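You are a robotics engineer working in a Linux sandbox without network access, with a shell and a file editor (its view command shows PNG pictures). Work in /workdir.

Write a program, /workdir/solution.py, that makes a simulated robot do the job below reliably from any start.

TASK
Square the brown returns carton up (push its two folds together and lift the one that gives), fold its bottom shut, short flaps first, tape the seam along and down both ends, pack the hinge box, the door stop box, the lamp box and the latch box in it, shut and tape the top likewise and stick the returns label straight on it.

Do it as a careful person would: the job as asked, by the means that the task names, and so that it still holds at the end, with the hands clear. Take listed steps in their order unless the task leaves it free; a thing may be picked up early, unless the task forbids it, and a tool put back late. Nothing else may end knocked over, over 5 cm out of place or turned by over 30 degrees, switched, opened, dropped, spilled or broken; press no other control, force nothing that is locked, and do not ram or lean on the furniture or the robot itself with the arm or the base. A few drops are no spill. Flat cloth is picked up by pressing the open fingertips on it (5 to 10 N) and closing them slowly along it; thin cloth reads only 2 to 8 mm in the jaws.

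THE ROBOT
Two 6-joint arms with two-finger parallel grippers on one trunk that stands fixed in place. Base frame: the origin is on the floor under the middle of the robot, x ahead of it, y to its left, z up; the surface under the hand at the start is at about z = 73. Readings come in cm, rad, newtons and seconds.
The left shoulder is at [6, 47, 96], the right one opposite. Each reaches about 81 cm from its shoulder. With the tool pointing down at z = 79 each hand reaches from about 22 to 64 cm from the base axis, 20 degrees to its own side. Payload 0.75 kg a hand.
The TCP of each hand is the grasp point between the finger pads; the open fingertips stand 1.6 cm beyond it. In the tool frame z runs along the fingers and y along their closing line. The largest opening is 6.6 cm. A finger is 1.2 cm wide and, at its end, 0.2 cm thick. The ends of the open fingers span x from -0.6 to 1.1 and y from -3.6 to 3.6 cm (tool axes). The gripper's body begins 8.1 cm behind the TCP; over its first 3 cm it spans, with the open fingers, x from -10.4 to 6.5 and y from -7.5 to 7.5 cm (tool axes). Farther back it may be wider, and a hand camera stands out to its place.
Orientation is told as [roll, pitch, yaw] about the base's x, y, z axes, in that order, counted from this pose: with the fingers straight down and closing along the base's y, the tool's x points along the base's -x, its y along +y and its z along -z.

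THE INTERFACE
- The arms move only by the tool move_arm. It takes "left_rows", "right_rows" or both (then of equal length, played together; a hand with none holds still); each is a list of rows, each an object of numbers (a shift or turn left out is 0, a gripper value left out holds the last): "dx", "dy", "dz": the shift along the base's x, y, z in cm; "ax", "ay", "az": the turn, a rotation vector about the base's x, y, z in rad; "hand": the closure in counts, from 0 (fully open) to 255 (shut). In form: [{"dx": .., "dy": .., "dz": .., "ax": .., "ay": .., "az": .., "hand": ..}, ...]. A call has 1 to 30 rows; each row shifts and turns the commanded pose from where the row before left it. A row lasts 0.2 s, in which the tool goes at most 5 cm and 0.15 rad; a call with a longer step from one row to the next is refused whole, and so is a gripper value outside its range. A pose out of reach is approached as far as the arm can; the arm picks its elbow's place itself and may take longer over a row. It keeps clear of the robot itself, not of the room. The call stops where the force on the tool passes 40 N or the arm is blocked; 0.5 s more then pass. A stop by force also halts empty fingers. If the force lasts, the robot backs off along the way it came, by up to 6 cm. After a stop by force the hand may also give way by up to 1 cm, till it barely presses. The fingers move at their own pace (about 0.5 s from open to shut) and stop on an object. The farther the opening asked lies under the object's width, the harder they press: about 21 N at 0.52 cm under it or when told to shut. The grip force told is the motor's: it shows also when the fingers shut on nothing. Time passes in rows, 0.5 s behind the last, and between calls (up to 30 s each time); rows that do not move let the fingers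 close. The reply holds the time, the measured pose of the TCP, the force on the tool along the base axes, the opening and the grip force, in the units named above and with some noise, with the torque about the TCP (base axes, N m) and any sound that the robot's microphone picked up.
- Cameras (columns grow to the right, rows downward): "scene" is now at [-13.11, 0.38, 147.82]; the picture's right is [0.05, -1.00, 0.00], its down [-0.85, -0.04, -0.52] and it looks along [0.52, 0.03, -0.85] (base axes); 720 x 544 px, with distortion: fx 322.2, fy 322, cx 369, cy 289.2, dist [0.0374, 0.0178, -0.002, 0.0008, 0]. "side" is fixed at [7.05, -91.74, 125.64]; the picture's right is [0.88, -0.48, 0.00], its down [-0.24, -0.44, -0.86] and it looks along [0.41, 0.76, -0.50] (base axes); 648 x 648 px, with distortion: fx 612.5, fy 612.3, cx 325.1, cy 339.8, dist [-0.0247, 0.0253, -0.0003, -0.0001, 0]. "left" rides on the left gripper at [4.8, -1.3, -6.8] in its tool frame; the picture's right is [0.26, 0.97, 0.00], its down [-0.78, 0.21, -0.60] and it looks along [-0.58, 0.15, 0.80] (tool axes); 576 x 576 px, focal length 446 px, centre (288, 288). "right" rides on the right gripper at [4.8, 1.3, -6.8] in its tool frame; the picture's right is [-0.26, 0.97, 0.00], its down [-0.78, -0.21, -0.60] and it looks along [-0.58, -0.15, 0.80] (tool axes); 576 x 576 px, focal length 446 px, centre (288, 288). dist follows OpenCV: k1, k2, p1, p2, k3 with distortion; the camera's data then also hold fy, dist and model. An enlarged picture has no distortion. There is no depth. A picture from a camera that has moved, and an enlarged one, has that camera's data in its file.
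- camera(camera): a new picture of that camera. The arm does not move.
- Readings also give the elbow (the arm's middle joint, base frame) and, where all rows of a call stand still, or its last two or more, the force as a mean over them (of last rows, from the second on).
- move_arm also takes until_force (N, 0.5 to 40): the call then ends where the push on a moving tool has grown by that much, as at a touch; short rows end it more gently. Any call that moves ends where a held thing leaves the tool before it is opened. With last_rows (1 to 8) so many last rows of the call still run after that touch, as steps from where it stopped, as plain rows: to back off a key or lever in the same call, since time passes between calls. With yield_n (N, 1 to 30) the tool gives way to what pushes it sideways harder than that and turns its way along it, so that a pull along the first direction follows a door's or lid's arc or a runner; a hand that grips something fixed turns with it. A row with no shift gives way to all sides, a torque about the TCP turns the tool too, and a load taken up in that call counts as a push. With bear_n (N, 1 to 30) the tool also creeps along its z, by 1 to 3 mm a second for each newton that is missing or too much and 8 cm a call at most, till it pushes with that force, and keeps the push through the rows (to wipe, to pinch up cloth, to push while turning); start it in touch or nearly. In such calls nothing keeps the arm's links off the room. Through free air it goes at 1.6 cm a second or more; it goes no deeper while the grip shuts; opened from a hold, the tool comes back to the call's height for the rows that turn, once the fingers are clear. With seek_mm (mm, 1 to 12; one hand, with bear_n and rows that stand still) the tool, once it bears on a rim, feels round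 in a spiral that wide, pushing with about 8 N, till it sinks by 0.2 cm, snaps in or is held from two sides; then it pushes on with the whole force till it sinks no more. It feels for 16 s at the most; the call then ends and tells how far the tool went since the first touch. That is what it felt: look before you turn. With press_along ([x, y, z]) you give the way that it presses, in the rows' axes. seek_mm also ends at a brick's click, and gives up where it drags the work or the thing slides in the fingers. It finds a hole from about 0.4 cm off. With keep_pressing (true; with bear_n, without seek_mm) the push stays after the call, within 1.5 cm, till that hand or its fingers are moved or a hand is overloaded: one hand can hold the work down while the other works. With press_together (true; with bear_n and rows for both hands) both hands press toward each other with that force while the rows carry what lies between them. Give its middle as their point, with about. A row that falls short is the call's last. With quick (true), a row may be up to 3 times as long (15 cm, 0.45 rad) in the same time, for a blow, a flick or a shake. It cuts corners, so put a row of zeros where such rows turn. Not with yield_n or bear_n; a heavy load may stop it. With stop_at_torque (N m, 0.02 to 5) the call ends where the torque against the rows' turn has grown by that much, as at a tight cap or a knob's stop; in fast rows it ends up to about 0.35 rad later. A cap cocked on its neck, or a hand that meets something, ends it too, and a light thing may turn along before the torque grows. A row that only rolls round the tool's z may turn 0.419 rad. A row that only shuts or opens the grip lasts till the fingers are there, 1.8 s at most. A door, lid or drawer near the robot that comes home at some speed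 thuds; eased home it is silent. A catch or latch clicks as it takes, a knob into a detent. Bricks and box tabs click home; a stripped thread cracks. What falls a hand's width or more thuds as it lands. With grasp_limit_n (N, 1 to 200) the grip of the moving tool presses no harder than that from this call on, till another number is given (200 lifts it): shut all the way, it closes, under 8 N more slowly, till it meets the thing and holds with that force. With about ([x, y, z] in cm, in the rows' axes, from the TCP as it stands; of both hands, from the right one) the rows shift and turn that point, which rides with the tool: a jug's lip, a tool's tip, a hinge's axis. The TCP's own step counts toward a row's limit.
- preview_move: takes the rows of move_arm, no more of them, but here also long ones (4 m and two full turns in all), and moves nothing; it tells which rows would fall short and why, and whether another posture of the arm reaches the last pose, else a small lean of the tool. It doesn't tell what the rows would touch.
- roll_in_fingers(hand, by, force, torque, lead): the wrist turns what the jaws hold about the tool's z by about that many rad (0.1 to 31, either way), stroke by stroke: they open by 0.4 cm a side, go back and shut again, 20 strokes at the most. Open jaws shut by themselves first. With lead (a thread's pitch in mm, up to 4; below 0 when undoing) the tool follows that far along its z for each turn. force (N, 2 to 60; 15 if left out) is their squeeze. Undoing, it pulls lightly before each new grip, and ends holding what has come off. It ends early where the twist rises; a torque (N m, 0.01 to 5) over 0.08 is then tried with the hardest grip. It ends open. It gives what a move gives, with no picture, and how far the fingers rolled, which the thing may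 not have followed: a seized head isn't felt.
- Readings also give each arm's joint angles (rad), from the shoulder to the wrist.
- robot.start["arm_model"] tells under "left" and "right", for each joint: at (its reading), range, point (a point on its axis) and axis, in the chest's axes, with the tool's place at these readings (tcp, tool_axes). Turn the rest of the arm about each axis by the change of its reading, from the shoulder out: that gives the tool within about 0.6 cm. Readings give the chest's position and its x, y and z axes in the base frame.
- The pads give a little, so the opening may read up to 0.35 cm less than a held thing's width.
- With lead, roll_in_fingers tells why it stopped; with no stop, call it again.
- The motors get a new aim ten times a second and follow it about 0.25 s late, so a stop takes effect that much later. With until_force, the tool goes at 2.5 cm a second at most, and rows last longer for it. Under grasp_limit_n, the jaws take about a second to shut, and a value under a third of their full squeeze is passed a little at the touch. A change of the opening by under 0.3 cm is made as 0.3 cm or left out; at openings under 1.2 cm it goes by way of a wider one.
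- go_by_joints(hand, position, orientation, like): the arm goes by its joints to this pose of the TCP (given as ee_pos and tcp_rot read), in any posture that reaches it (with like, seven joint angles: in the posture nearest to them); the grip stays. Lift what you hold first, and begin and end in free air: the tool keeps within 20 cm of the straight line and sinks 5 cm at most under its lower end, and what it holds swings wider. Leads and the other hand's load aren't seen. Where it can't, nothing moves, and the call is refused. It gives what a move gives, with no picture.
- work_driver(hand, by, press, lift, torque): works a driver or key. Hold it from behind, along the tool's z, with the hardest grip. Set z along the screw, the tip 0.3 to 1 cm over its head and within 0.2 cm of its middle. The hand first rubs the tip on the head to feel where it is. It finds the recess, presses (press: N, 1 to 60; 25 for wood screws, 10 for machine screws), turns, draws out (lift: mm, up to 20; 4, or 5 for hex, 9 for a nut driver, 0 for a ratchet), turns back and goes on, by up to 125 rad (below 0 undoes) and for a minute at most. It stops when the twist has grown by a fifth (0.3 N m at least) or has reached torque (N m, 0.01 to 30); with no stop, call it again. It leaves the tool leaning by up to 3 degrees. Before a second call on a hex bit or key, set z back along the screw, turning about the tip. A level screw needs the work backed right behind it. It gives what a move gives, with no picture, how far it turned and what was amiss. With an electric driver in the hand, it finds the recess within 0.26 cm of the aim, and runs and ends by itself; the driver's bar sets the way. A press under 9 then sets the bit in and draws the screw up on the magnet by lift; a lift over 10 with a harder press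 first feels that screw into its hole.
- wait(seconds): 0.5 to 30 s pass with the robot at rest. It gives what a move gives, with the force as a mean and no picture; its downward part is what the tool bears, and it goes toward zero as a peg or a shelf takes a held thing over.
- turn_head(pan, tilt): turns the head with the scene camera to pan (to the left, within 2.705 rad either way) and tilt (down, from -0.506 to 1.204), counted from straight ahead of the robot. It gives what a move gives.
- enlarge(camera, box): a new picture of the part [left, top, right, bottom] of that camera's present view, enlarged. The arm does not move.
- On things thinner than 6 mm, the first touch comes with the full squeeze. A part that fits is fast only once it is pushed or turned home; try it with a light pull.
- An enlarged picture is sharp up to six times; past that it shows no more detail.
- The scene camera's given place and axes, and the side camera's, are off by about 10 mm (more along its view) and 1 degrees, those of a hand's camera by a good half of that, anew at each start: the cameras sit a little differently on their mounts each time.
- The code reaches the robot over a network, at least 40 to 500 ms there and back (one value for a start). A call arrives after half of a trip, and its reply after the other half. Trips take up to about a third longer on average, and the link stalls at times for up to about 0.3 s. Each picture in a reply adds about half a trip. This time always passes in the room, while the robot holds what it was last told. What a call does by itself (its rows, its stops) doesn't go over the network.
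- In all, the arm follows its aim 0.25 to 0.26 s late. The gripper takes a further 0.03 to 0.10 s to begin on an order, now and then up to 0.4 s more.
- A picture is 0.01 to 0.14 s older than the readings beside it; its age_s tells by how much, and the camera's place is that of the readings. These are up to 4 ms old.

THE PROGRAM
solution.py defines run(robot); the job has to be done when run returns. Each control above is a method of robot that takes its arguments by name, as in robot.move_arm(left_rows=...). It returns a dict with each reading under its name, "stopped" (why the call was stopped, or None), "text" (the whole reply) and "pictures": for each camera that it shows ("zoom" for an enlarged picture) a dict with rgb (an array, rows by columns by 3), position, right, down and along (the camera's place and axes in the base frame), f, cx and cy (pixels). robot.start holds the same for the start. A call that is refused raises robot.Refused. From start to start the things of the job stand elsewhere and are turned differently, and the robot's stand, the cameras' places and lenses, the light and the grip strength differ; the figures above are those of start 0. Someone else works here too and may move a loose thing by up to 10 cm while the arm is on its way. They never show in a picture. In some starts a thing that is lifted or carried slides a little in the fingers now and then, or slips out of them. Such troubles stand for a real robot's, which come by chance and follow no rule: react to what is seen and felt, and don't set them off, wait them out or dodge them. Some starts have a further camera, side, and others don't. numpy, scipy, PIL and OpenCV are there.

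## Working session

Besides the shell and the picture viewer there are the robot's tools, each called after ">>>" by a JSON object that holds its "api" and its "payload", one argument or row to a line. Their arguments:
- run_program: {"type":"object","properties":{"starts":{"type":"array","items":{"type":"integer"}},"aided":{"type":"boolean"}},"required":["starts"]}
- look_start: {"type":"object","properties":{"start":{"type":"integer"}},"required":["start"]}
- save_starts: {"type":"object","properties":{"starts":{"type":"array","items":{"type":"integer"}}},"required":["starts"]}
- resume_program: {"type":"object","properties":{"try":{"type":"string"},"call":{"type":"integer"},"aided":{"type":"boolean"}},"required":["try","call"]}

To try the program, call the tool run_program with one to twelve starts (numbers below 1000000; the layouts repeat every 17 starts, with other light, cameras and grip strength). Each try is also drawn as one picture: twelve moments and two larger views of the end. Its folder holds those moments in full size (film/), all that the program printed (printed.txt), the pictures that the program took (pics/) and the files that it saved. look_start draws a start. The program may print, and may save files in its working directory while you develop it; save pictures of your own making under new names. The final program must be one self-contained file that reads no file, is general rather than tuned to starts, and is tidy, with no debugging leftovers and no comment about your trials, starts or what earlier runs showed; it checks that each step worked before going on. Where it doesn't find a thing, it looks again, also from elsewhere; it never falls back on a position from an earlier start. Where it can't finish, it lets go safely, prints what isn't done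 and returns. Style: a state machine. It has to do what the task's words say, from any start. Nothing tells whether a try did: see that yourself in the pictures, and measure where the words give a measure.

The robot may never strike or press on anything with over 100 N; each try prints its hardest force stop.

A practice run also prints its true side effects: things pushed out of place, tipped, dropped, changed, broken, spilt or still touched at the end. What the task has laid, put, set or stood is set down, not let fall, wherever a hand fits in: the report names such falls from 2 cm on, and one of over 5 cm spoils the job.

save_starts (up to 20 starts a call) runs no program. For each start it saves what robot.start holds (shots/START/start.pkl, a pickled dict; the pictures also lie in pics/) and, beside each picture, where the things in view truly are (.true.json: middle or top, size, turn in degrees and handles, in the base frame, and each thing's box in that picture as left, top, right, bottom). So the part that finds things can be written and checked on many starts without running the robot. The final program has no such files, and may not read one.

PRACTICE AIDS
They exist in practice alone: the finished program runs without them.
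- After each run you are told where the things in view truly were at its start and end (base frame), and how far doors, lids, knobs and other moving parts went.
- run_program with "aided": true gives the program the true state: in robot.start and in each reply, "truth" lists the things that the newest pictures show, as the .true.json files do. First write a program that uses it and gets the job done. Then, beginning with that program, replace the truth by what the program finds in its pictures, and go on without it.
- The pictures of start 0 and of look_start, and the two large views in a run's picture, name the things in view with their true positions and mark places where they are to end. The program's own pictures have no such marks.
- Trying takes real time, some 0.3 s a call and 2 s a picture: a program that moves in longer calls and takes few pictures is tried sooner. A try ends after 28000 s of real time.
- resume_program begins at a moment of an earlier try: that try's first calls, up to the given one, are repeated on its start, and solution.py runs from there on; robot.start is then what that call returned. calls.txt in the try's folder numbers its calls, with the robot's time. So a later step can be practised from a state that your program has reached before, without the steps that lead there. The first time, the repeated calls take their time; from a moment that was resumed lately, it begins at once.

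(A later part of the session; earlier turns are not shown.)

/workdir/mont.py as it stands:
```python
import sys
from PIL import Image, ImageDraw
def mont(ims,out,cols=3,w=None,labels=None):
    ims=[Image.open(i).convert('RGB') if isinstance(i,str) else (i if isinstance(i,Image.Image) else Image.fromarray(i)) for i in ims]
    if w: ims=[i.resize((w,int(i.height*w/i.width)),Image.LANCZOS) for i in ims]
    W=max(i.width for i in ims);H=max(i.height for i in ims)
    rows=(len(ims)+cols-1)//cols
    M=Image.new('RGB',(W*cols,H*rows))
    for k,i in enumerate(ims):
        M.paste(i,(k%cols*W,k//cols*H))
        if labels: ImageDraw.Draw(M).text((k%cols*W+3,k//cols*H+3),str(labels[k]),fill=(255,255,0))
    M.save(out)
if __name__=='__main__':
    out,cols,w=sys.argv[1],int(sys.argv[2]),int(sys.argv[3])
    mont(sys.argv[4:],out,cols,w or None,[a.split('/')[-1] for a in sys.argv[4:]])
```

View /workdir/v/a.png

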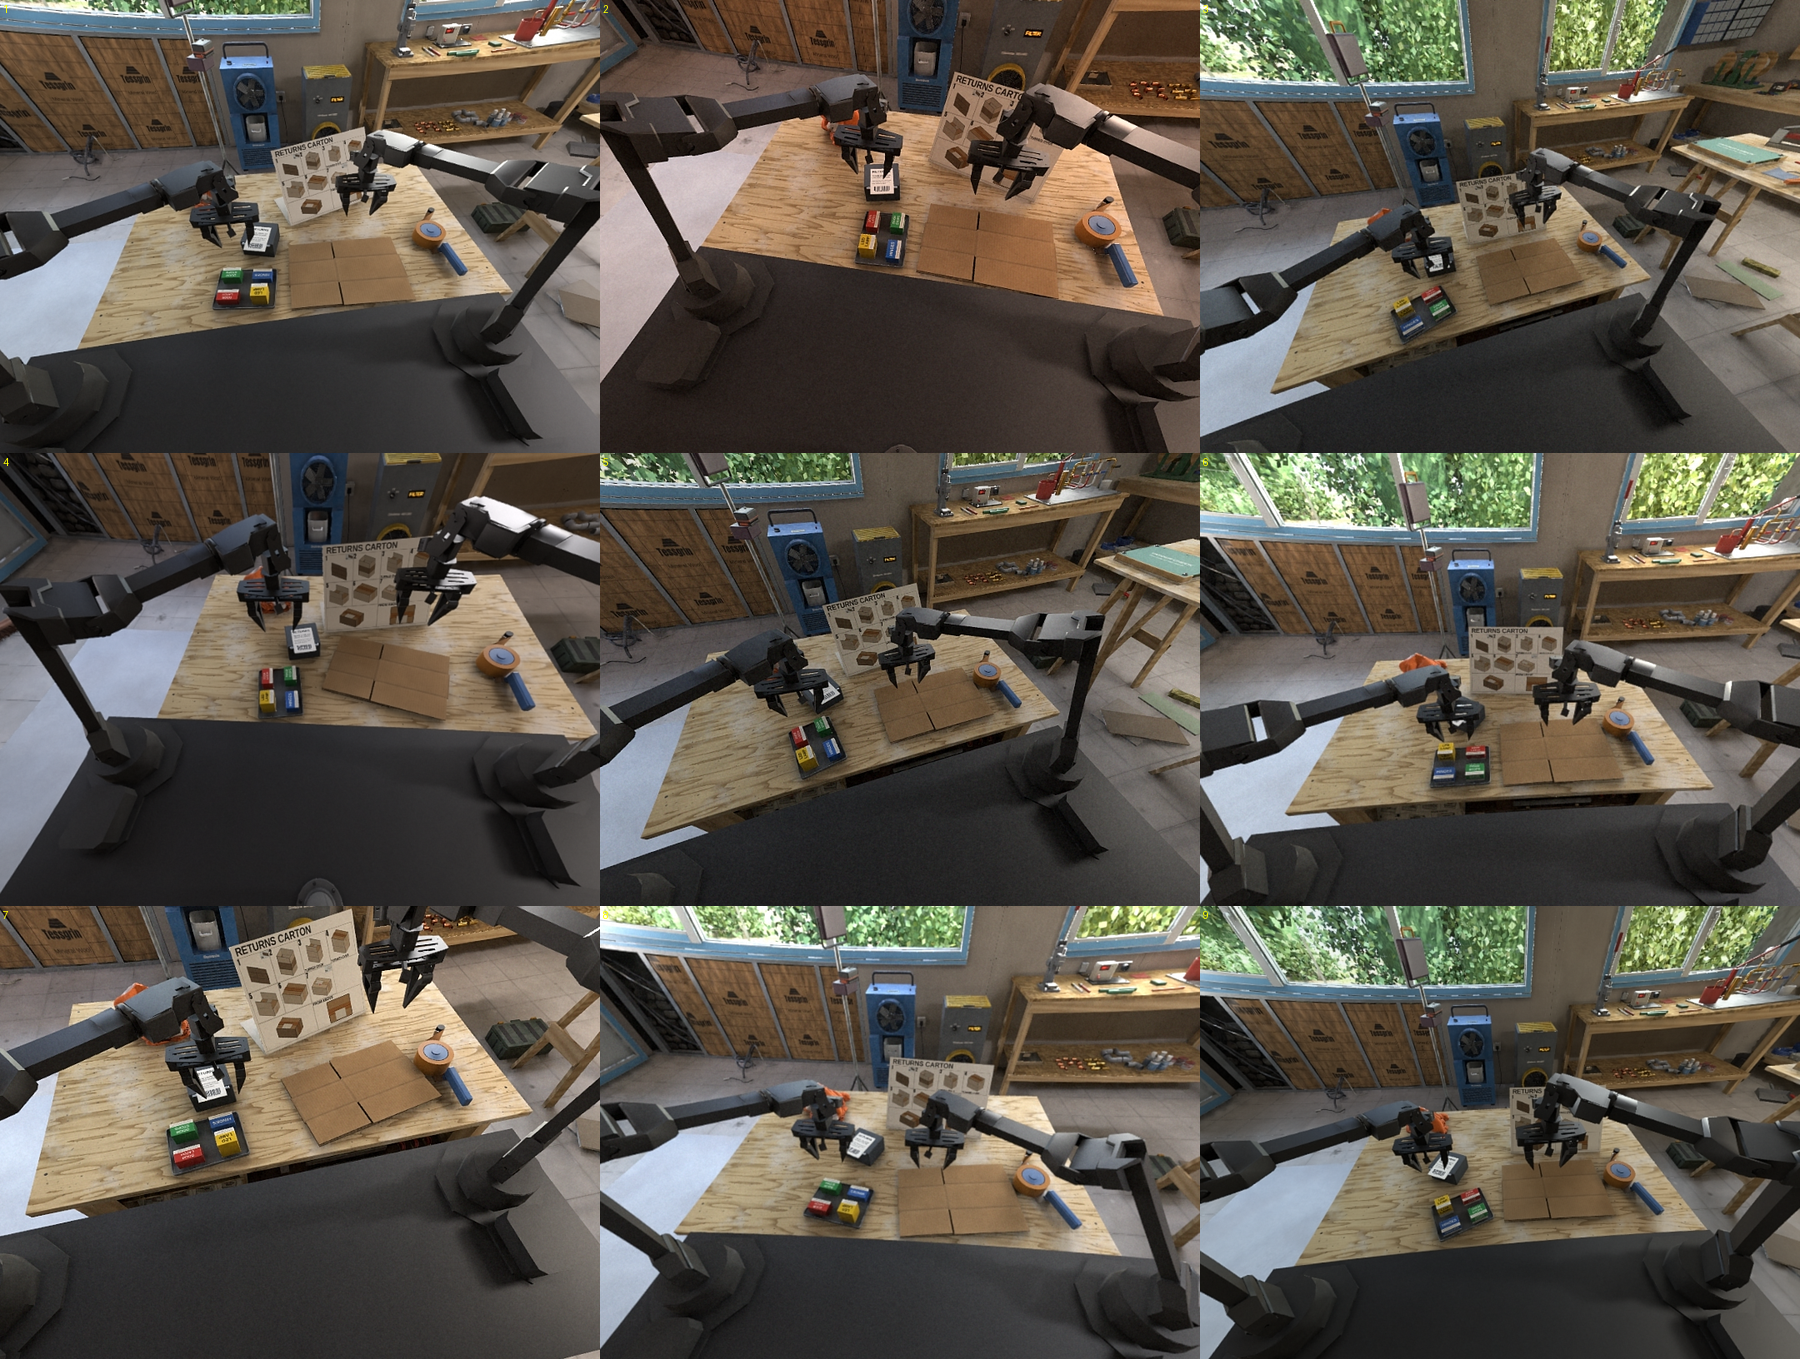

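View /workdir/v/b.png

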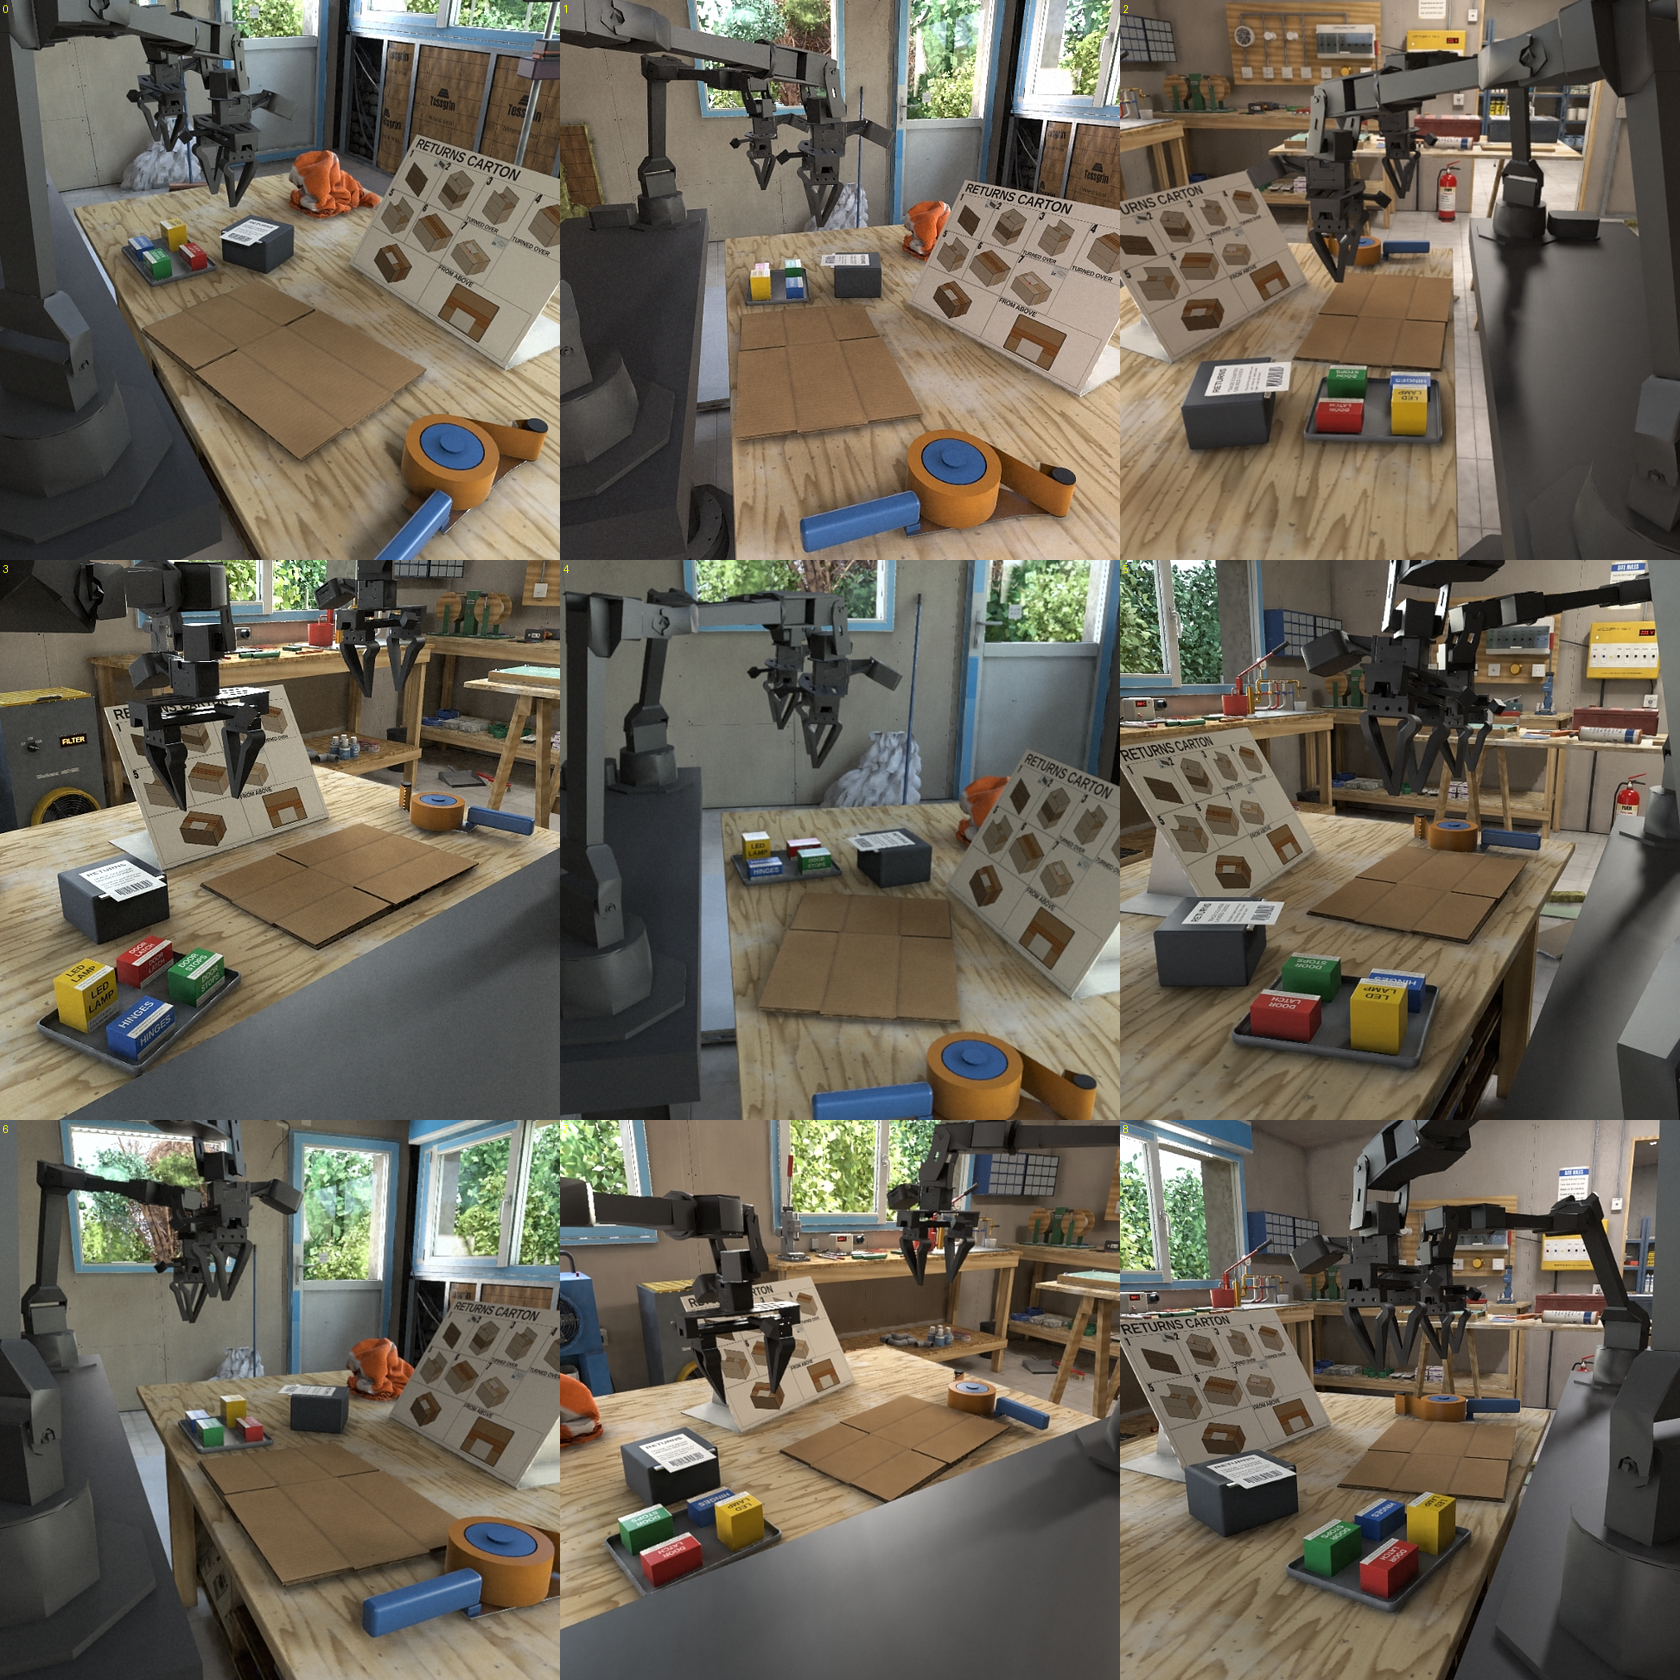

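```bash
cd /workdir; cat > solution.py <<'E'
import numpy as np
def run(robot):
    print([m for m in dir(robot) if not m.startswith('_')])
    print(robot.start.get('truth'))
    r=robot.enlarge(camera='side',box=[400,150,648,430])
    print(r['text'])
    r=robot.enlarge(camera='side',box=[440,460,648,648])
    r=robot.move_arm(left_rows=[{'dy':4,'dz':1}]*8,right_rows=[{'dy':-4,'dz':1}]*8)
    print(r['text'], r.keys(), r['pictures'].keys())
    r=robot.enlarge(camera='scene',box=[410,80,580,210])
    r=robot.enlarge(camera='scene',box=[410,80,500,150])
    r=robot.enlarge(camera='scene',box=[480,80,580,150])
    r=robot.enlarge(camera='scene',box=[560,200,690,320])
    r=robot.camera(camera='right')
    print(r['text'], r.keys(), r['pictures'].keys())
    r=robot.camera(camera='scene')
    print(r.get('truth'))
E
```

```text
(no output)
```

>>> {"api": "run_program", "payload": {
  "starts": [0],
  "aided": true
}}

```text
start 0: the program ran to its end; ended at 3 s after 9 calls; force stops 0; side effects: none; picture: runs/002_start0/film.png
truly, at the start (base frame, cm): brown returns carton middle [37.9, -21.5, 73.2], turned -76.0 degrees; hinge box middle [30.6, 16.3, 74.9], turned -87.0 degrees; brown returns carton inside top [33.5, -22.6, 81.8], turned -76.0 degrees; door stop box middle [31.1, 6.1, 75.4], turned -87.0 degrees; lamp box middle [38.4, 16.7, 76.3], turned -87.0 degrees; latch box middle [39.1, 6.6, 75.1], turned -87.0 degrees; returns label middle [50.4, 1.5, 80.5], turned -61.0 degrees; brown returns carton left wall middle [37.0, -18.1, 73.9], turned to 2.0 degrees (shut 90.0, open 0.0); brown returns carton left bottom flap middle [28.3, -20.2, 73.9], turned to 0.0 degrees (shut 90.0, open 0.0); brown returns carton front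 bottom flap middle [28.8, -23.7, 73.2], turned to 0.0 degrees (shut 90.0, open 0.0); brown returns carton left top flap middle [45.8, -16.0, 73.9], turned to 0.0 degrees (shut 90.0, open 0.0); brown returns carton front top flap middle [47.0, -19.3, 73.2], turned to 0.0 degrees (shut 90.0, open 0.0); spares tray middle [34.9, 11.3, 73.6], turned -87.0 degrees; label feeder middle [52.7, 2.8, 76.7], turned -61.0 degrees; brown returns carton back wall middle [41.9, -38.1, 74.2], turned to 178.0 degrees (shut 90.0, open 0.0); brown returns carton back bottom flap middle [32.7, -40.3, 74.2], turned to 0.0 degrees (shut 90.0, open 0.0)
truly, at the end (base frame, cm): brown returns carton middle [37.9, -21.5, 73.2], turned -76.0 degrees; hinge box middle [30.6, 16.3, 74.9], turned -87.0 degrees; brown returns carton inside top [33.5, -22.6, 81.8], turned -76.0 degrees; door stop box middle [31.1, 6.1, 75.4], turned -87.0 degrees; lamp box middle [38.4, 16.7, 76.3], turned -87.0 degrees; latch box middle [39.1, 6.6, 75.1], turned -87.0 degrees; returns label middle [50.4, 1.5, 80.5], turned -61.0 degrees; blue tape gun middle [43.3, -64.5, 75.9], turned 17.0 degrees; brown returns carton right bottom flap middle [33.9, -43.6, 73.5], turned to -0.0 degrees (shut 90.0, open 0.0); brown returns carton back bottom flap middle [32.7, -40.3, 74.2], turned to 0.0 degrees (shut 90.0, open 0.0); brown returns carton right wall middle [42.7, -41.5, 73.5], turned to 2.0 degrees (shut 90.0, open 0.0); brown returns carton back wall middle [41.9, -38.1, 74.2], turned to 178.0 degrees (shut 90.0, open 0.0); brown returns carton right top flap middle [51.4, -39.4, 73.5], turned to -0.0 degrees (shut 90.0, open 0.0); brown returns carton back top flap middle [51.0, -35.8, 74.2], turned to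 0.0 degrees (shut 90.0, open 0.0); spares tray middle [34.9, 11.3, 73.6], turned -87.0 degrees
truly, parts that move: brown returns carton left wall turns from 90 (shut) to 0 (open) degrees: 2 at the start, 2 to 2 on the way, 2 at the end; brown returns carton left bottom flap turns from 90 (shut) to 0 (open) degrees: 0 at the start, 0 to 0 on the way, 0 at the end; brown returns carton front bottom flap turns from 90 (shut) to 0 (open) degrees: 0 at the start, 0 to 0 on the way, 0 at the end; brown returns carton left top flap turns from 90 (shut) to 0 (open) degrees: 0 at the start, 0 to 0 on the way, 0 at the end; brown returns carton front top flap turns from 90 (shut) to 0 (open) degrees: 0 at the start, 0 to 0 on the way, 0 at the end; brown returns carton back wall turns from 90 (shut) to 0 (open) degrees: 178 at the start, 178 to 178 on the way, 178 at the end; brown returns carton back bottom flap turns from 90 (shut) to 0 (open) degrees: 0 at the start, 0 to 0 on the way, 0 at the end; brown returns carton right bottom flap turns from 90 (shut) to 0 (open) degrees: -0 at the start, -0 to -0 on the way, -0 at the end
rns carton', 'centre': [37.9, -21.5, 73.2], 'size': [24.0, 10.1, 0.4], 'yaw': -76.0, 'tilt': 0, 'foot_top_z': [73.0, 73.3]}, {'name': 'hinge box', 'centre': [30.6, 16.3, 74.9], 'size': [6.4, 4.0, 3.0], 'yaw': -87.0, 'tilt': 0, 'foot_top_z': [73.4, 76.4]}, {'name': 'brown returns carton inside', 'top': [33.5, -22.6, 81.8], 'size': [22.8, 15.8], 'yaw': -76.0}, {'name': 'door stop box', 'centre': [31.1, 6.1, 75.4], 'size': [6.0, 4.0, 4.0], 'yaw': -87.0, 'tilt': 0, 'foot_top_z': [73.4, 77.4]}, {'name': 'lamp box', 'centre': [38.4, 16.7, 76.3], 'size': [5.0, 4.4, 5.8], 'yaw': -87.0, 'tilt': 0, 'foot_top_z': [73.4, 79.2]}, {'name': 'latch box', 'centre':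 [39.1, 6.6, 75.1], 'size': [6.6, 3.6, 3.4], 'yaw': -87.0, 'tilt': 0, 'foot_top_z': [73.4, 76.8]}, {'name': 'returns label', 'centre': [50.4, 1.5, 80.5], 'size': [7.6, 11.4, 0.0], 'yaw': -61.0, 'tilt': 0, 'foot_top_z': [80.4, 80.6]}, {'name': 'blue tape gun', 'centre': [43.3, -64.5, 75.9], 'size': [30.7, 12.5, 5.8], 'yaw': 17.0, 'tilt': 0, 'foot_top_z': [73.0, 78.8], 'handles': [[34.8, -68.9, 75.9]]}, {'name': 'brown returns carton right bottom flap', 'centre': [33.9, -43.6, 73.5], 'handles': [[29.9, -41.7, 73.4]], 'moves': 'turns', 'axis': [-0.23, 0.97, -0.03], 'pivot': [38.1, -42.6, 73.5], 'now': -0.0, 'shut_open': [90.0, 0.0]}, {'name': 'brown returns carton back bottom flap', 'centre': [32.7, -40.3, 74.2], 'handles': [[30.3, -44.9, 74.2]], 'moves': 'turns', 'axis': [0.23, -0.97, 0.0], 'pivot': [36.9, -39.2, 74.2], 'now': 0.0, 'shut_open': [90.0, 0.0]}, {'name': 'brown returns carton right wall', 'centre': [42.7, -41.5, 73.5], 'moves': 'turns', 'axis': [-0.97, -0.23, 0.0], 'pivot': [40.7, -33.2, 73.3], 'now': 2.0, 'shut_open': [90.0, 0.0]}, {'name': 'brown returns carton back wall', 'centre': [41.9, -38.1, 74.2], 'moves': 'turns', 'axis': [-0.97, -0.23, 0.0], 'pivot': [44.7, -49.7, 74.0], 'now': 178.0, 'shut_open': [90.0, 0.0]}, {'name': 'brown returns carton right top flap', 'centre': [51.4, -39.4, 73.5], 'handles': [[54.8, -38.5, 73.5]], 'moves': 'turns', 'axis': [0.23, -0.97, 0.03], 'pivot': [47.2, -40.4, 73.5], 'now': -0.0, 'shut_open': [90.0, 0.0]}, {'name': 'brown returns carton back top flap', 'centre': [51.0, -35.8, 74.2], 'handles': [[54.4, -35.0, 74.2]], 'moves': 'turns', 'axis': [-0.23, 0.97, 0.0], 'pivot': [46.8, -36.9, 74.2], 'now': 0.0, 'shut_open': [90.0, 0.0]}, {'name': 'spares tray', 'centre': [34.9, 11.3, 73.6], 'size': [20.0, 15.0, 1.2], 'yaw': -87.0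, 'tilt': 0, 'foot_top_z': [73.0, 74.2]}]
```

```bash
cd /workdir; ls -R runs/002_start0; cat runs/002_start0/calls.txt; head -c 6000 runs/002_start0/printed.txt | cut -c1-1500
```

```text
runs/002_start0:
calls.txt
film
film.png
pics
printed.txt
solution.py

runs/002_start0/film:
00_0s.png
01_0s.png
02_0s.png
03_3s.png
04_3s.png
05_3s.png
06_3s.png
07_3s.png
08_3s.png
09_3s.png
10_3s.png
11_3s.png

runs/002_start0/pics:
000_left.json
000_left.png
000_right.json
000_right.png
000_scene.json
000_scene.png
000_side.json
000_side.png
001_zoom.json
001_zoom.png
002_zoom.json
002_zoom.png
004_zoom.json
004_zoom.png
005_zoom.json
005_zoom.png
006_zoom.json
006_zoom.png
007_zoom.json
007_zoom.png
008_right.json
008_right.png
009_scene.json
009_scene.png
1 0.1 s enlarge
2 0.2 s enlarge
3 2.5 s move_arm
4 2.6 s enlarge
5 2.7 s enlarge
6 2.8 s enlarge
7 3.0 s enlarge
8 3.1 s camera
9 3.2 s camera
['Refused', 'start']
[{'name': 'brown returns carton', 'centre': [37.9, -21.5, 73.2], 'size': [24.0, 10.1, 0.4], 'yaw': -76.0, 'tilt': 0, 'foot_top_z': [73.0, 73.3]}, {'name': 'hinge box', 'centre': [30.6, 16.3, 74.9], 'size': [6.4, 4.0, 3.0], 'yaw': -87.0, 'tilt': 0, 'foot_top_z': [73.4, 76.4]}, {'name': 'brown returns carton inside', 'top': [33.5, -22.6, 81.8], 'size': [22.8, 15.8], 'yaw': -76.0}, {'name': 'door stop box', 'centre': [31.1, 6.1, 75.4], 'size': [6.0, 4.0, 4.0], 'yaw': -87.0, 'tilt': 0, 'foot_top_z': [73.4, 77.4]}, {'name': 'lamp box', 'centre': [38.4, 16.7, 76.3], 'size': [5.0, 4.4, 5.8], 'yaw': -87.0, 'tilt': 0, 'foot_top_z': [73.4, 79.2]}, {'name': 'latch box', 'centre': [39.1, 6.6, 75.1], 'size': [6.6, 3.6, 3.4], 'yaw': -87.0, 'tilt': 0, 'foot_top_z': [73.4, 76.8]}, {'name': 'returns label', 'centre': [50.4, 1.5, 80.5], 'size': [7.6, 11.4, 0.0], 'yaw': -61.0, 'tilt':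 0, 'foot_top_z': [80.4, 80.6]}, {'name': 'brown returns carton left wall', 'centre': [37.0, -18.1, 73.9], 'moves': 'turns', 'axis': [-0.97, -0.23, 0.0], 'pivot': [39.0, -26.4, 74.0], 'now': 2.0, 'shut_open': [90.0, 0.0]}, {'name': 'brown returns carton left bottom flap', 'centre': [28.3, -20.2, 73.9], 'handles': [[25.6, -23.7, 74.0]], 'moves': 'turns', 'axis': [0.23, -0.97, 0.03], 'pivot': [32.5, -19.2, 73.9], 'now': 0.0, 'shut_open': [90.0, 0.0]}, {'name': 'brown returns carton front bottom flap', 'centre': [28.8, -23.7, 73.2], 'handles': [[24.5, -20.8, 73.2]], 'moves': 'turns', 'axis': [-0.23, 0.97, 0.0], 'pivot
2.30 times; it has an f, cx and cy of its own
t: 2.5
left_ee_pos: [34.81, 37.0, 109.81]
left_tcp_rot: [0.004, 0.016, -0.003]
left_force: [4.9, -1.7, 2.2]
left_ft_torque: [-0.06, -0.07, 0.06]
left_gripper_width: 6.6
left_grasp_force: 0.0
left_joint angles: [0.333, -0.162, 0.0, 1.627, 0.002, 1.695, 0.33]
left_elbow: [7.0, 46.69, 126.59]
right_ee_pos: [35.74, -53.21, 106.65]
right_tcp_rot: [0.004, 0.021, 0.0]
right_force: [-5.4, 1.3, -4.0]
right_ft_torque: [0.03, -0.09, -0.13]
right_gripper_width: 6.6
right_grasp_force: 0.0
right_joint angles: [-0.206, -0.169, 0.0, 1.738, 0.0, 1.595, -0.208]
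right_elbow: [6.79, -47.2, 126.59]
left joints allow a turn about the tool's z of: [3.316, -2.618]
right joints allow a turn about the tool's z of: [3.142, -2.793]
chest position: [0.01, -0.0, 96.0]
chest axes: [[1.0, 0.0, 0.0], [0.0, 1.0, 0.0], [0.0, 0.0, 1.0]]
head pan, tilt: [0.049, 1.025] dict_keys(['stopped', 'text', 't', 'left_ee_pos', 'left_tcp_rot', 'left_force', 'left_ft_torque', 'left_gripper_width', 'left_grasp_force', 'left_joint angles', 'left_elbow', 'right_ee_pos', 'right_tcp_rot', 'right_force', 'right_ft_torque', 'right_gripper_width', 'right_grasp_force', 'right_joint angles', 'right_elbow', "left joints allow a turn about the tool's z of", "right joints allow a turn about the tool's z of", 'chest position', 'chest axes', 'head pan, tilt', 'truth', 'pictures']) dict_keys([])
taken dict_keys(['stopped', 'text', 'taken', 'truth', 'pictures']) dict_keys(['right'])
[{'name': 'brown returns carton', 'centre': [37.9, -21.5, 73.2], 'size': [24.0, 10.1, 0.4], 'yaw': -76.0, 'tilt': 0, 'foot_top_z': [73.0, 73.3]}, {'name': 'hinge box', 'centre': [30.6, 16.3, 74.9], 'size': [6.4, 4.0, 3.0], 'yaw': -87.0, 'tilt': 0, 'foot_top_z': [73.4, 76.4]}, {'name': 'brown returns carton inside', 'top': [33.5, -22.6, 81.8], 'size': [22.8, 15.8], 'yaw': -76.0}, {'name': 'door stop box', 'centre': [31.1, 6.1, 75.4], 'size': [6.0, 4.0, 4.0], 'yaw': -87.0, 'tilt': 0, 'foot_top_z': [73.4, 77.4]}, {'name': 'lamp box', 'centre': [38.4, 16.7, 76.3], 'size': [5.0, 4.4, 5.8], 'yaw': -87.0, 'tilt': 0, 'foot_top_z': [73.4, 79.2]}, {'name': 'latch box', 'centre': [39.1, 6.6, 75.1], 'size': [6.6, 3.6, 3.4], 'yaw': -87.0, 'tilt': 0, 'foot_top_z': [73.4, 76.8]}, {'name': 'returns label', 'centre': [50.4, 1.5, 80.5], 'size': [7.6, 11.4, 0.0], 'yaw': -61.0, 'tilt': 0, 'foot_top_z': [80.4, 80.6]},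 {'name': 'blue tape gun', 'centre': [43.3, -64.5, 75.9], 'size': [30.7, 12.5, 5.8], 'yaw': 17.0, 'tilt': 0, 'foot_top_z': [73.0, 78.8], 'handles': [[34.8, -68.9, 75.9]]}, {'name': 'brown returns carton right bottom flap', 'centre': [33.9, -43.6, 73.5], 'handles': [[29.9, -41.7, 73.4]], 'moves': 'turns', 'axis': [-0.23, 0.97, -0.03], 'pivot': [38.1, -42.6, 73.5], 'now': -0.0, 'shut_open': [90.0, 0.0]}, {'name': 'brown returns carton back bottom flap', 'centre': [32.7, -40.3, 74.2], 'handles': [[30.3, -44.9, 74.2]], 'moves': 'turns', 'axis': [0.23, -0.97, 0.0], 'pivot': [36.9, -39.2, 
```

View /workdir/runs/002_start0/film.png

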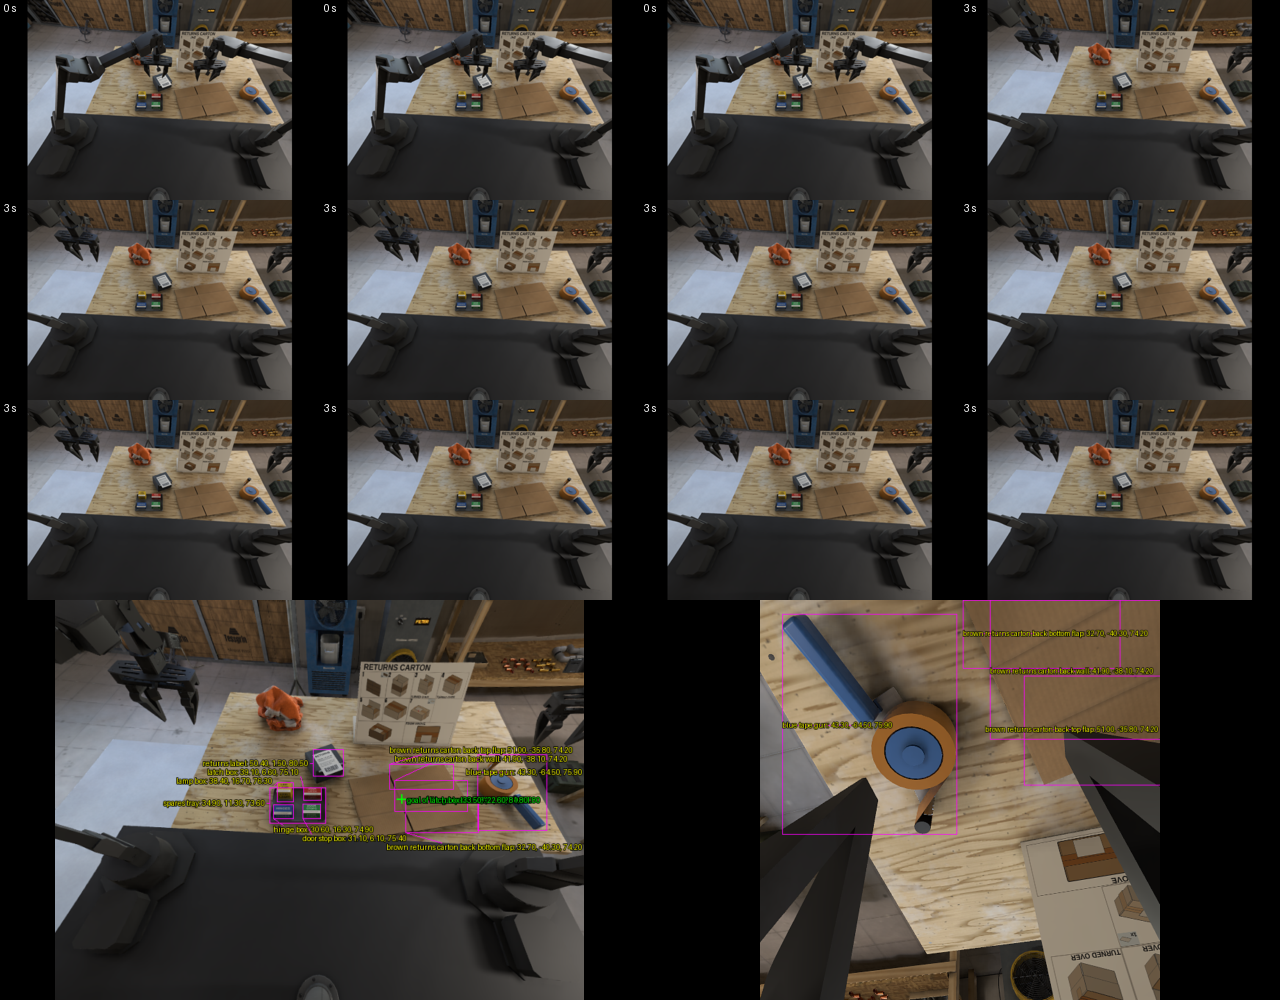

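```bash
cd /workdir; P=runs/002_start0/pics; python3 mont.py v/a.png 2 0 $P/001_zoom.png $P/002_zoom.png $P/004_zoom.png $P/007_zoom.png; cat $P/00[1247]_zoom.json; python3 -c "
from PIL import Image
for i in '1247': print(Image.open('$P/00%s_zoom.png'%i).size)"
```

```text
{"position": [7.05, -91.74, 125.64], "right": [0.8774, -0.4798, 0.0], "down": [-0.2414, -0.4413, -0.8643], "along": [0.4147, 0.7583, -0.503], "f": 1408.9, "cx": -135.8, "cy": 439.1, "age_s": 0.039}{"position": [7.05, -91.74, 125.64], "right": [0.8774, -0.4798, 0.0], "down": [-0.2414, -0.4413, -0.8643], "along": [0.4147, 0.7583, -0.503], "f": 1890.7, "cx": -355.5, "cy": -341.1, "age_s": 0.036}{"position": [-13.11, 0.38, 147.82], "right": [0.0497, -0.9988, 0.0], "down": [-0.853, -0.0424, -0.5202], "along": [0.5195, 0.0258, -0.8541], "f": 1381.4, "cx": -167.9, "cy": 877.3, "age_s": 0.047}{"position": [-13.11, 0.38, 147.82], "right": [0.0497, -0.9988, 0.0], "down": [-0.853, -0.0424, -0.5202], "along": [0.5195, 0.0258, -0.8541], "f": 1495.1, "cx": -783.1, "cy": 404.6, "age_s": 0.044}(648, 648)
(648, 648)
(720, 546)
(720, 546)
```

View /workdir/v/a.png

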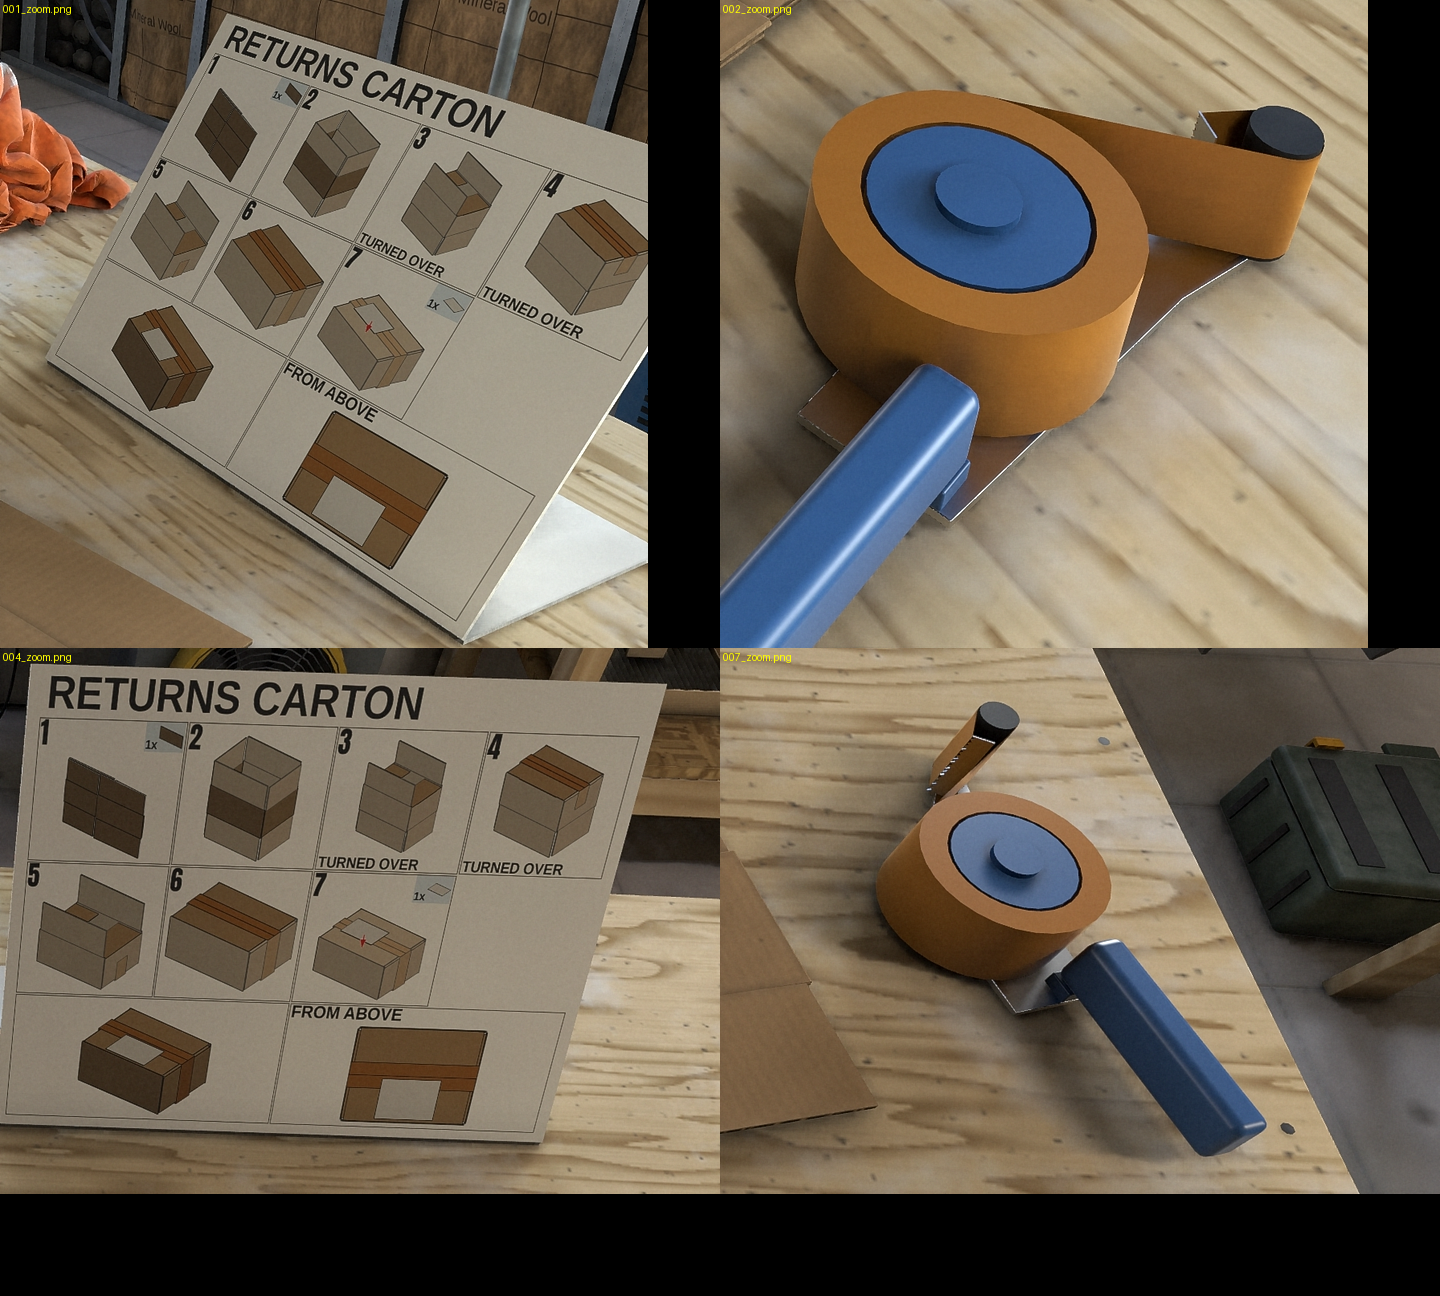

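```bash
mkdir -p /workdir/dev; cd /workdir; cat > dev/lib0.py <<'E'
import numpy as np, cv2, json, pickle
from scipy.spatial.transform import Rotation as Rot
np.set_printoptions(precision=2,suppress=True,linewidth=200)
DOWN=np.diag([-1.,1,-1])
def rv(v): return Rot.from_rotvec(v).as_matrix()
def rpy2R(r): return Rot.from_euler('xyz',r).as_matrix()@DOWN
def R2rpy(R): return Rot.from_matrix(R@DOWN).as_euler('xyz')
def unit(v):
    v=np.asarray(v,float); return v/np.linalg.norm(v)
def pose(r,h): return np.array(r[h+'_ee_pos']),rpy2R(r[h+'_tcp_rot'])
def show(r,tag=''):
    s=f"{tag} t={r['t']} stop={r['stopped']}"
    for h in('left','right'):
        s+=f"\n   {h[0]} p{r[h+'_ee_pos']} r{r[h+'_tcp_rot']} F{r[h+'_force']} T{r[h+'_ft_torque']} w{r[h+'_gripper_width']} g{r[h+'_grasp_force']}"
    print(s)
E
cat > dev/e1.py <<'E'
def run(robot):
    r=robot.start; show(r)
    print(robot.preview_move(right_rows=[{'dx':0.01}])['text'])
    print(robot.preview_move(left_rows=[{'dy':-30}])['text'])
    for i in range(3):
        r=robot.move_arm(left_rows=[{}]*2,right_rows=[{}]*2); show(r,'still')
    r=robot.move_arm(left_rows=[{'dy':4,'dz':1}]*8,right_rows=[{'dy':-4,'dz':1}]*8); show(r)
    for i in range(3):
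        r=robot.move_arm(left_rows=[{}]*2,right_rows=[{}]*2); show(r,'still')
    r=robot.wait(seconds=1); show(r)
    # views of the gun
    for p,o in [([33,-66,95],[0,0,0]),([42,-60,92],[0,0,0]),([52,-64,92],[0,0.5,0]),([47,-54,84],[0,-0.3,-1.4]),([58,-56,84],[0,-0.2,-2.2])]:
        try:
            r=robot.go_by_joints(hand='right',position=p,orientation=o); show(r,str((p,o)))
            robot.camera(camera='right')
        except robot.Refused as e: print('ref',e)
    print(r['text'])
    r=robot.turn_head(pan=-0.8,tilt=0.8); print(r['text'], r['pictures'].keys())
    r=robot.camera(camera='scene')
    print({k:v for k,v in r['pictures']['scene'].items() if k!='rgb'})
E
cat dev/lib0.py dev/e1.py > solution.py
```

```text
(no output)
```

>>> {"api": "run_program", "payload": {
  "starts": [0]
}}

```text
start 0: the program ran to its end; ended at 21 s after 22 calls; force stops 0; side effects: none; picture: runs/003_start0/film.png
truly, at the start (base frame, cm): brown returns carton middle [37.9, -21.5, 73.2], turned -76.0 degrees; hinge box middle [30.6, 16.3, 74.9], turned -87.0 degrees; brown returns carton inside top [33.5, -22.6, 81.8], turned -76.0 degrees; door stop box middle [31.1, 6.1, 75.4], turned -87.0 degrees; lamp box middle [38.4, 16.7, 76.3], turned -87.0 degrees; latch box middle [39.1, 6.6, 75.1], turned -87.0 degrees; returns label middle [50.4, 1.5, 80.5], turned -61.0 degrees; brown returns carton left wall middle [37.0, -18.1, 73.9], turned to 2.0 degrees (shut 90.0, open 0.0); brown returns carton left bottom flap middle [28.3, -20.2, 73.9], turned to 0.0 degrees (shut 90.0, open 0.0); brown returns carton front bottom flap middle [28.8, -23.7, 73.2], turned to 0.0 degrees (shut 90.0, open 0.0); brown returns carton left top flap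 middle [45.8, -16.0, 73.9], turned to 0.0 degrees (shut 90.0, open 0.0); brown returns carton front top flap middle [47.0, -19.3, 73.2], turned to 0.0 degrees (shut 90.0, open 0.0); spares tray middle [34.9, 11.3, 73.6], turned -87.0 degrees; label feeder middle [52.7, 2.8, 76.7], turned -61.0 degrees; brown returns carton back wall middle [41.9, -38.1, 74.2], turned to 178.0 degrees (shut 90.0, open 0.0); brown returns carton back bottom flap middle [32.7, -40.3, 74.2], turned to 0.0 degrees (shut 90.0, open 0.0)
truly, at the end (base frame, cm): brown returns carton middle [37.9, -21.5, 73.2], turned -76.0 degrees; hinge box middle [30.6, 16.3, 74.9], turned -87.0 degrees; brown returns carton inside top [33.5, -22.6, 81.8], turned -76.0 degrees; door stop box middle [31.1, 6.1, 75.4], turned -87.0 degrees; lamp box middle [38.4, 16.7, 76.3], turned -87.0 degrees; latch box middle [39.1, 6.6, 75.1], turned -87.0 degrees; returns label middle [50.4, 1.5, 80.5], turned -61.0 degrees; blue tape gun middle [43.3, -64.5, 75.9], turned 17.0 degrees; brown returns carton right top flap middle [51.4, -39.4, 73.5], turned to -0.0 degrees (shut 90.0, open 0.0); brown returns carton right wall middle [42.7, -41.5, 73.5], turned to 2.0 degrees (shut 90.0, open 0.0); brown returns carton back top flap middle [51.0, -35.8, 74.2], turned to 0.0 degrees (shut 90.0, open 0.0); brown returns carton back wall middle [41.9, -38.1, 74.2], turned to 178.0 degrees (shut 90.0, open 0.0); brown returns carton right bottom flap middle [33.9, -43.6, 73.5], turned to -0.0 degrees (shut 90.0, open 0.0); brown returns carton back bottom flap middle [32.7, -40.3, 74.2], turned to 0.0 degrees (shut 90.0, open 0.0); carton leaflet middle [78.9, -30.2, 86.3], turned -89.0 degrees; brown returns carton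 front top flap middle [47.0, -19.3, 73.2], turned to 0.0 degrees (shut 90.0, open 0.0)
truly, parts that move: brown returns carton left wall turns from 90 (shut) to 0 (open) degrees: 2 at the start, 2 to 2 on the way, 2 at the end; brown returns carton left bottom flap turns from 90 (shut) to 0 (open) degrees: 0 at the start, 0 to 0 on the way, 0 at the end; brown returns carton front bottom flap turns from 90 (shut) to 0 (open) degrees: 0 at the start, 0 to 0 on the way, 0 at the end; brown returns carton left top flap turns from 90 (shut) to 0 (open) degrees: 0 at the start, 0 to 0 on the way, 0 at the end; brown returns carton front top flap turns from 90 (shut) to 0 (open) degrees: 0 at the start, 0 to 0 on the way, 0 at the end; brown returns carton back wall turns from 90 (shut) to 0 (open) degrees: 178 at the start, 178 to 178 on the way, 178 at the end; brown returns carton back bottom flap turns from 90 (shut) to 0 (open) degrees: 0 at the start, 0 to 0 on the way, 0 at the end; brown returns carton right bottom flap turns from 90 (shut) to 0 (open) degrees: -0 at the start, -0 to -0 on the way, -0 at the end
 0]) t=14.9 stop=None
   l p[35.14, 36.93, 109.67] r[0.005, 0.019, -0.004] F[3.7, -1.3, 1.2] T[-0.03, -0.05, 0.05] w6.6 g0.2
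   r p[51.63, -64.11, 91.08] r[0.014, 0.52, 0.002] F[-15.4, 4.2, -1.4] T[0.01, -0.09, 0.02] w6.6 g0.0
([47, -54, 84], [0, -0.3, -1.4]) t=17.3 stop=None
   l p[35.13, 36.97, 109.67] r[0.005, 0.019, -0.004] F[3.4, -1.6, 0.4] T[-0.06, -0.06, 0.05] w6.6 g0.2
   r p[46.67, -54.15, 82.85] r[-0.035, -0.293, -1.387] F[6.6, -1.5, -2.1] T[0.01, 0.07, 0.05] w6.6 g0.1
([58, -56, 84], [0, -0.2, -2.2]) t=19.1 stop=None
   l p[35.12, 36.97, 109.67] r[0.005, 0.019, -0.004] F[2.4, -1.4, 1.4] T[-0.04, -0.03, 0.06] w6.6 g0.2
   r p[57.41, -55.71, 83.02] r[-0.02, -0.213, -2.183] F[-10.6, 1.7, 1.3] T[-0.04, -0.07, 0.15] w6.6 g0.1
t: 19.1
left_ee_pos: [35.12, 36.97, 109.67]
left_tcp_rot: [0.005, 0.019, -0.004]
left_force: [2.4, -1.4, 1.4]
left_ft_torque: [-0.04, -0.03, 0.06]
left_gripper_width: 6.6
left_grasp_force: 0.2
left_joint angles: [0.332, -0.152, 0.0, 1.62, 0.002, 1.695, 0.326]
left_elbow: [7.31, 46.59, 126.59]
right_ee_pos: [57.41, -55.71, 83.02]
right_tcp_rot: [-0.02, -0.213, -2.183]
right_force: [-10.6, 1.7, 1.3]
right_ft_torque: [-0.04, -0.07, 0.15]
right_gripper_width: 6.6
right_grasp_force: 0.1
right_joint angles: [-0.101, 0.819, 0.0, 1.077, -0.178, 1.37, 2.129]
right_elbow: [31.89, -49.61, 112.12]
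chest position: [0.01, -0.0, 96.0]
chest axes: [[1.0, 0.0, 0.0], [0.0, 1.0, 0.0], [0.0, 0.0, 1.0]]
head pan, tilt: [0.049, 1.025]
t: 20.9
left_ee_pos: [35.11, 36.98, 109.67]
left_tcp_rot: [0.005, 0.019, -0.004]
left_force: [3.6, -1.6, 0.6]
left_ft_torque: [-0.03, 0.0, 0.02]
left_gripper_width: 6.6
left_grasp_force: 0.1
left_joint angles: [0.332, -0.152, 0.0, 1.62, 0.002, 1.695, 0.326]
left_elbow: [7.31, 46.59, 126.59]
right_ee_pos: [57.46, -55.68, 83.02]
right_tcp_rot: [-0.021, -0.211, -2.185]
right_force: [-10.6, 0.9, 0.8]
right_ft_torque: [-0.05, -0.05, 0.11]
right_gripper_width: 6.6
right_grasp_force: 0.1
right_joint angles: [-0.101, 0.822, 0.0, 1.07, -0.176, 1.375, 2.129]
right_elbow: [31.9, -49.6, 111.99]
chest position: [0.01, -0.0, 96.0]
chest axes: [[1.0, 0.0, 0.0], [0.0, 1.0, 0.0], [0.0, 0.0, 1.0]]
head pan, tilt: [-0.798, 0.799] dict_keys([])
{'position': array([-14.33,  -6.52, 149.7 ]), 'right': array([-0.72, -0.7 ,  0.  ]), 'down': array([-0.5 ,  0.51, -0.7 ]), 'along': array([ 0.49, -0.5 , -0.72]), 'f': 322.2, 'cx': 369.0, 'cy': 289.2, 'fy': 322.0, 'dist': array([ 0.04,  0.02, -0.  ,  0.  ,  0.  ]), 'model': 'radial', 'age_s': 0.042}
```

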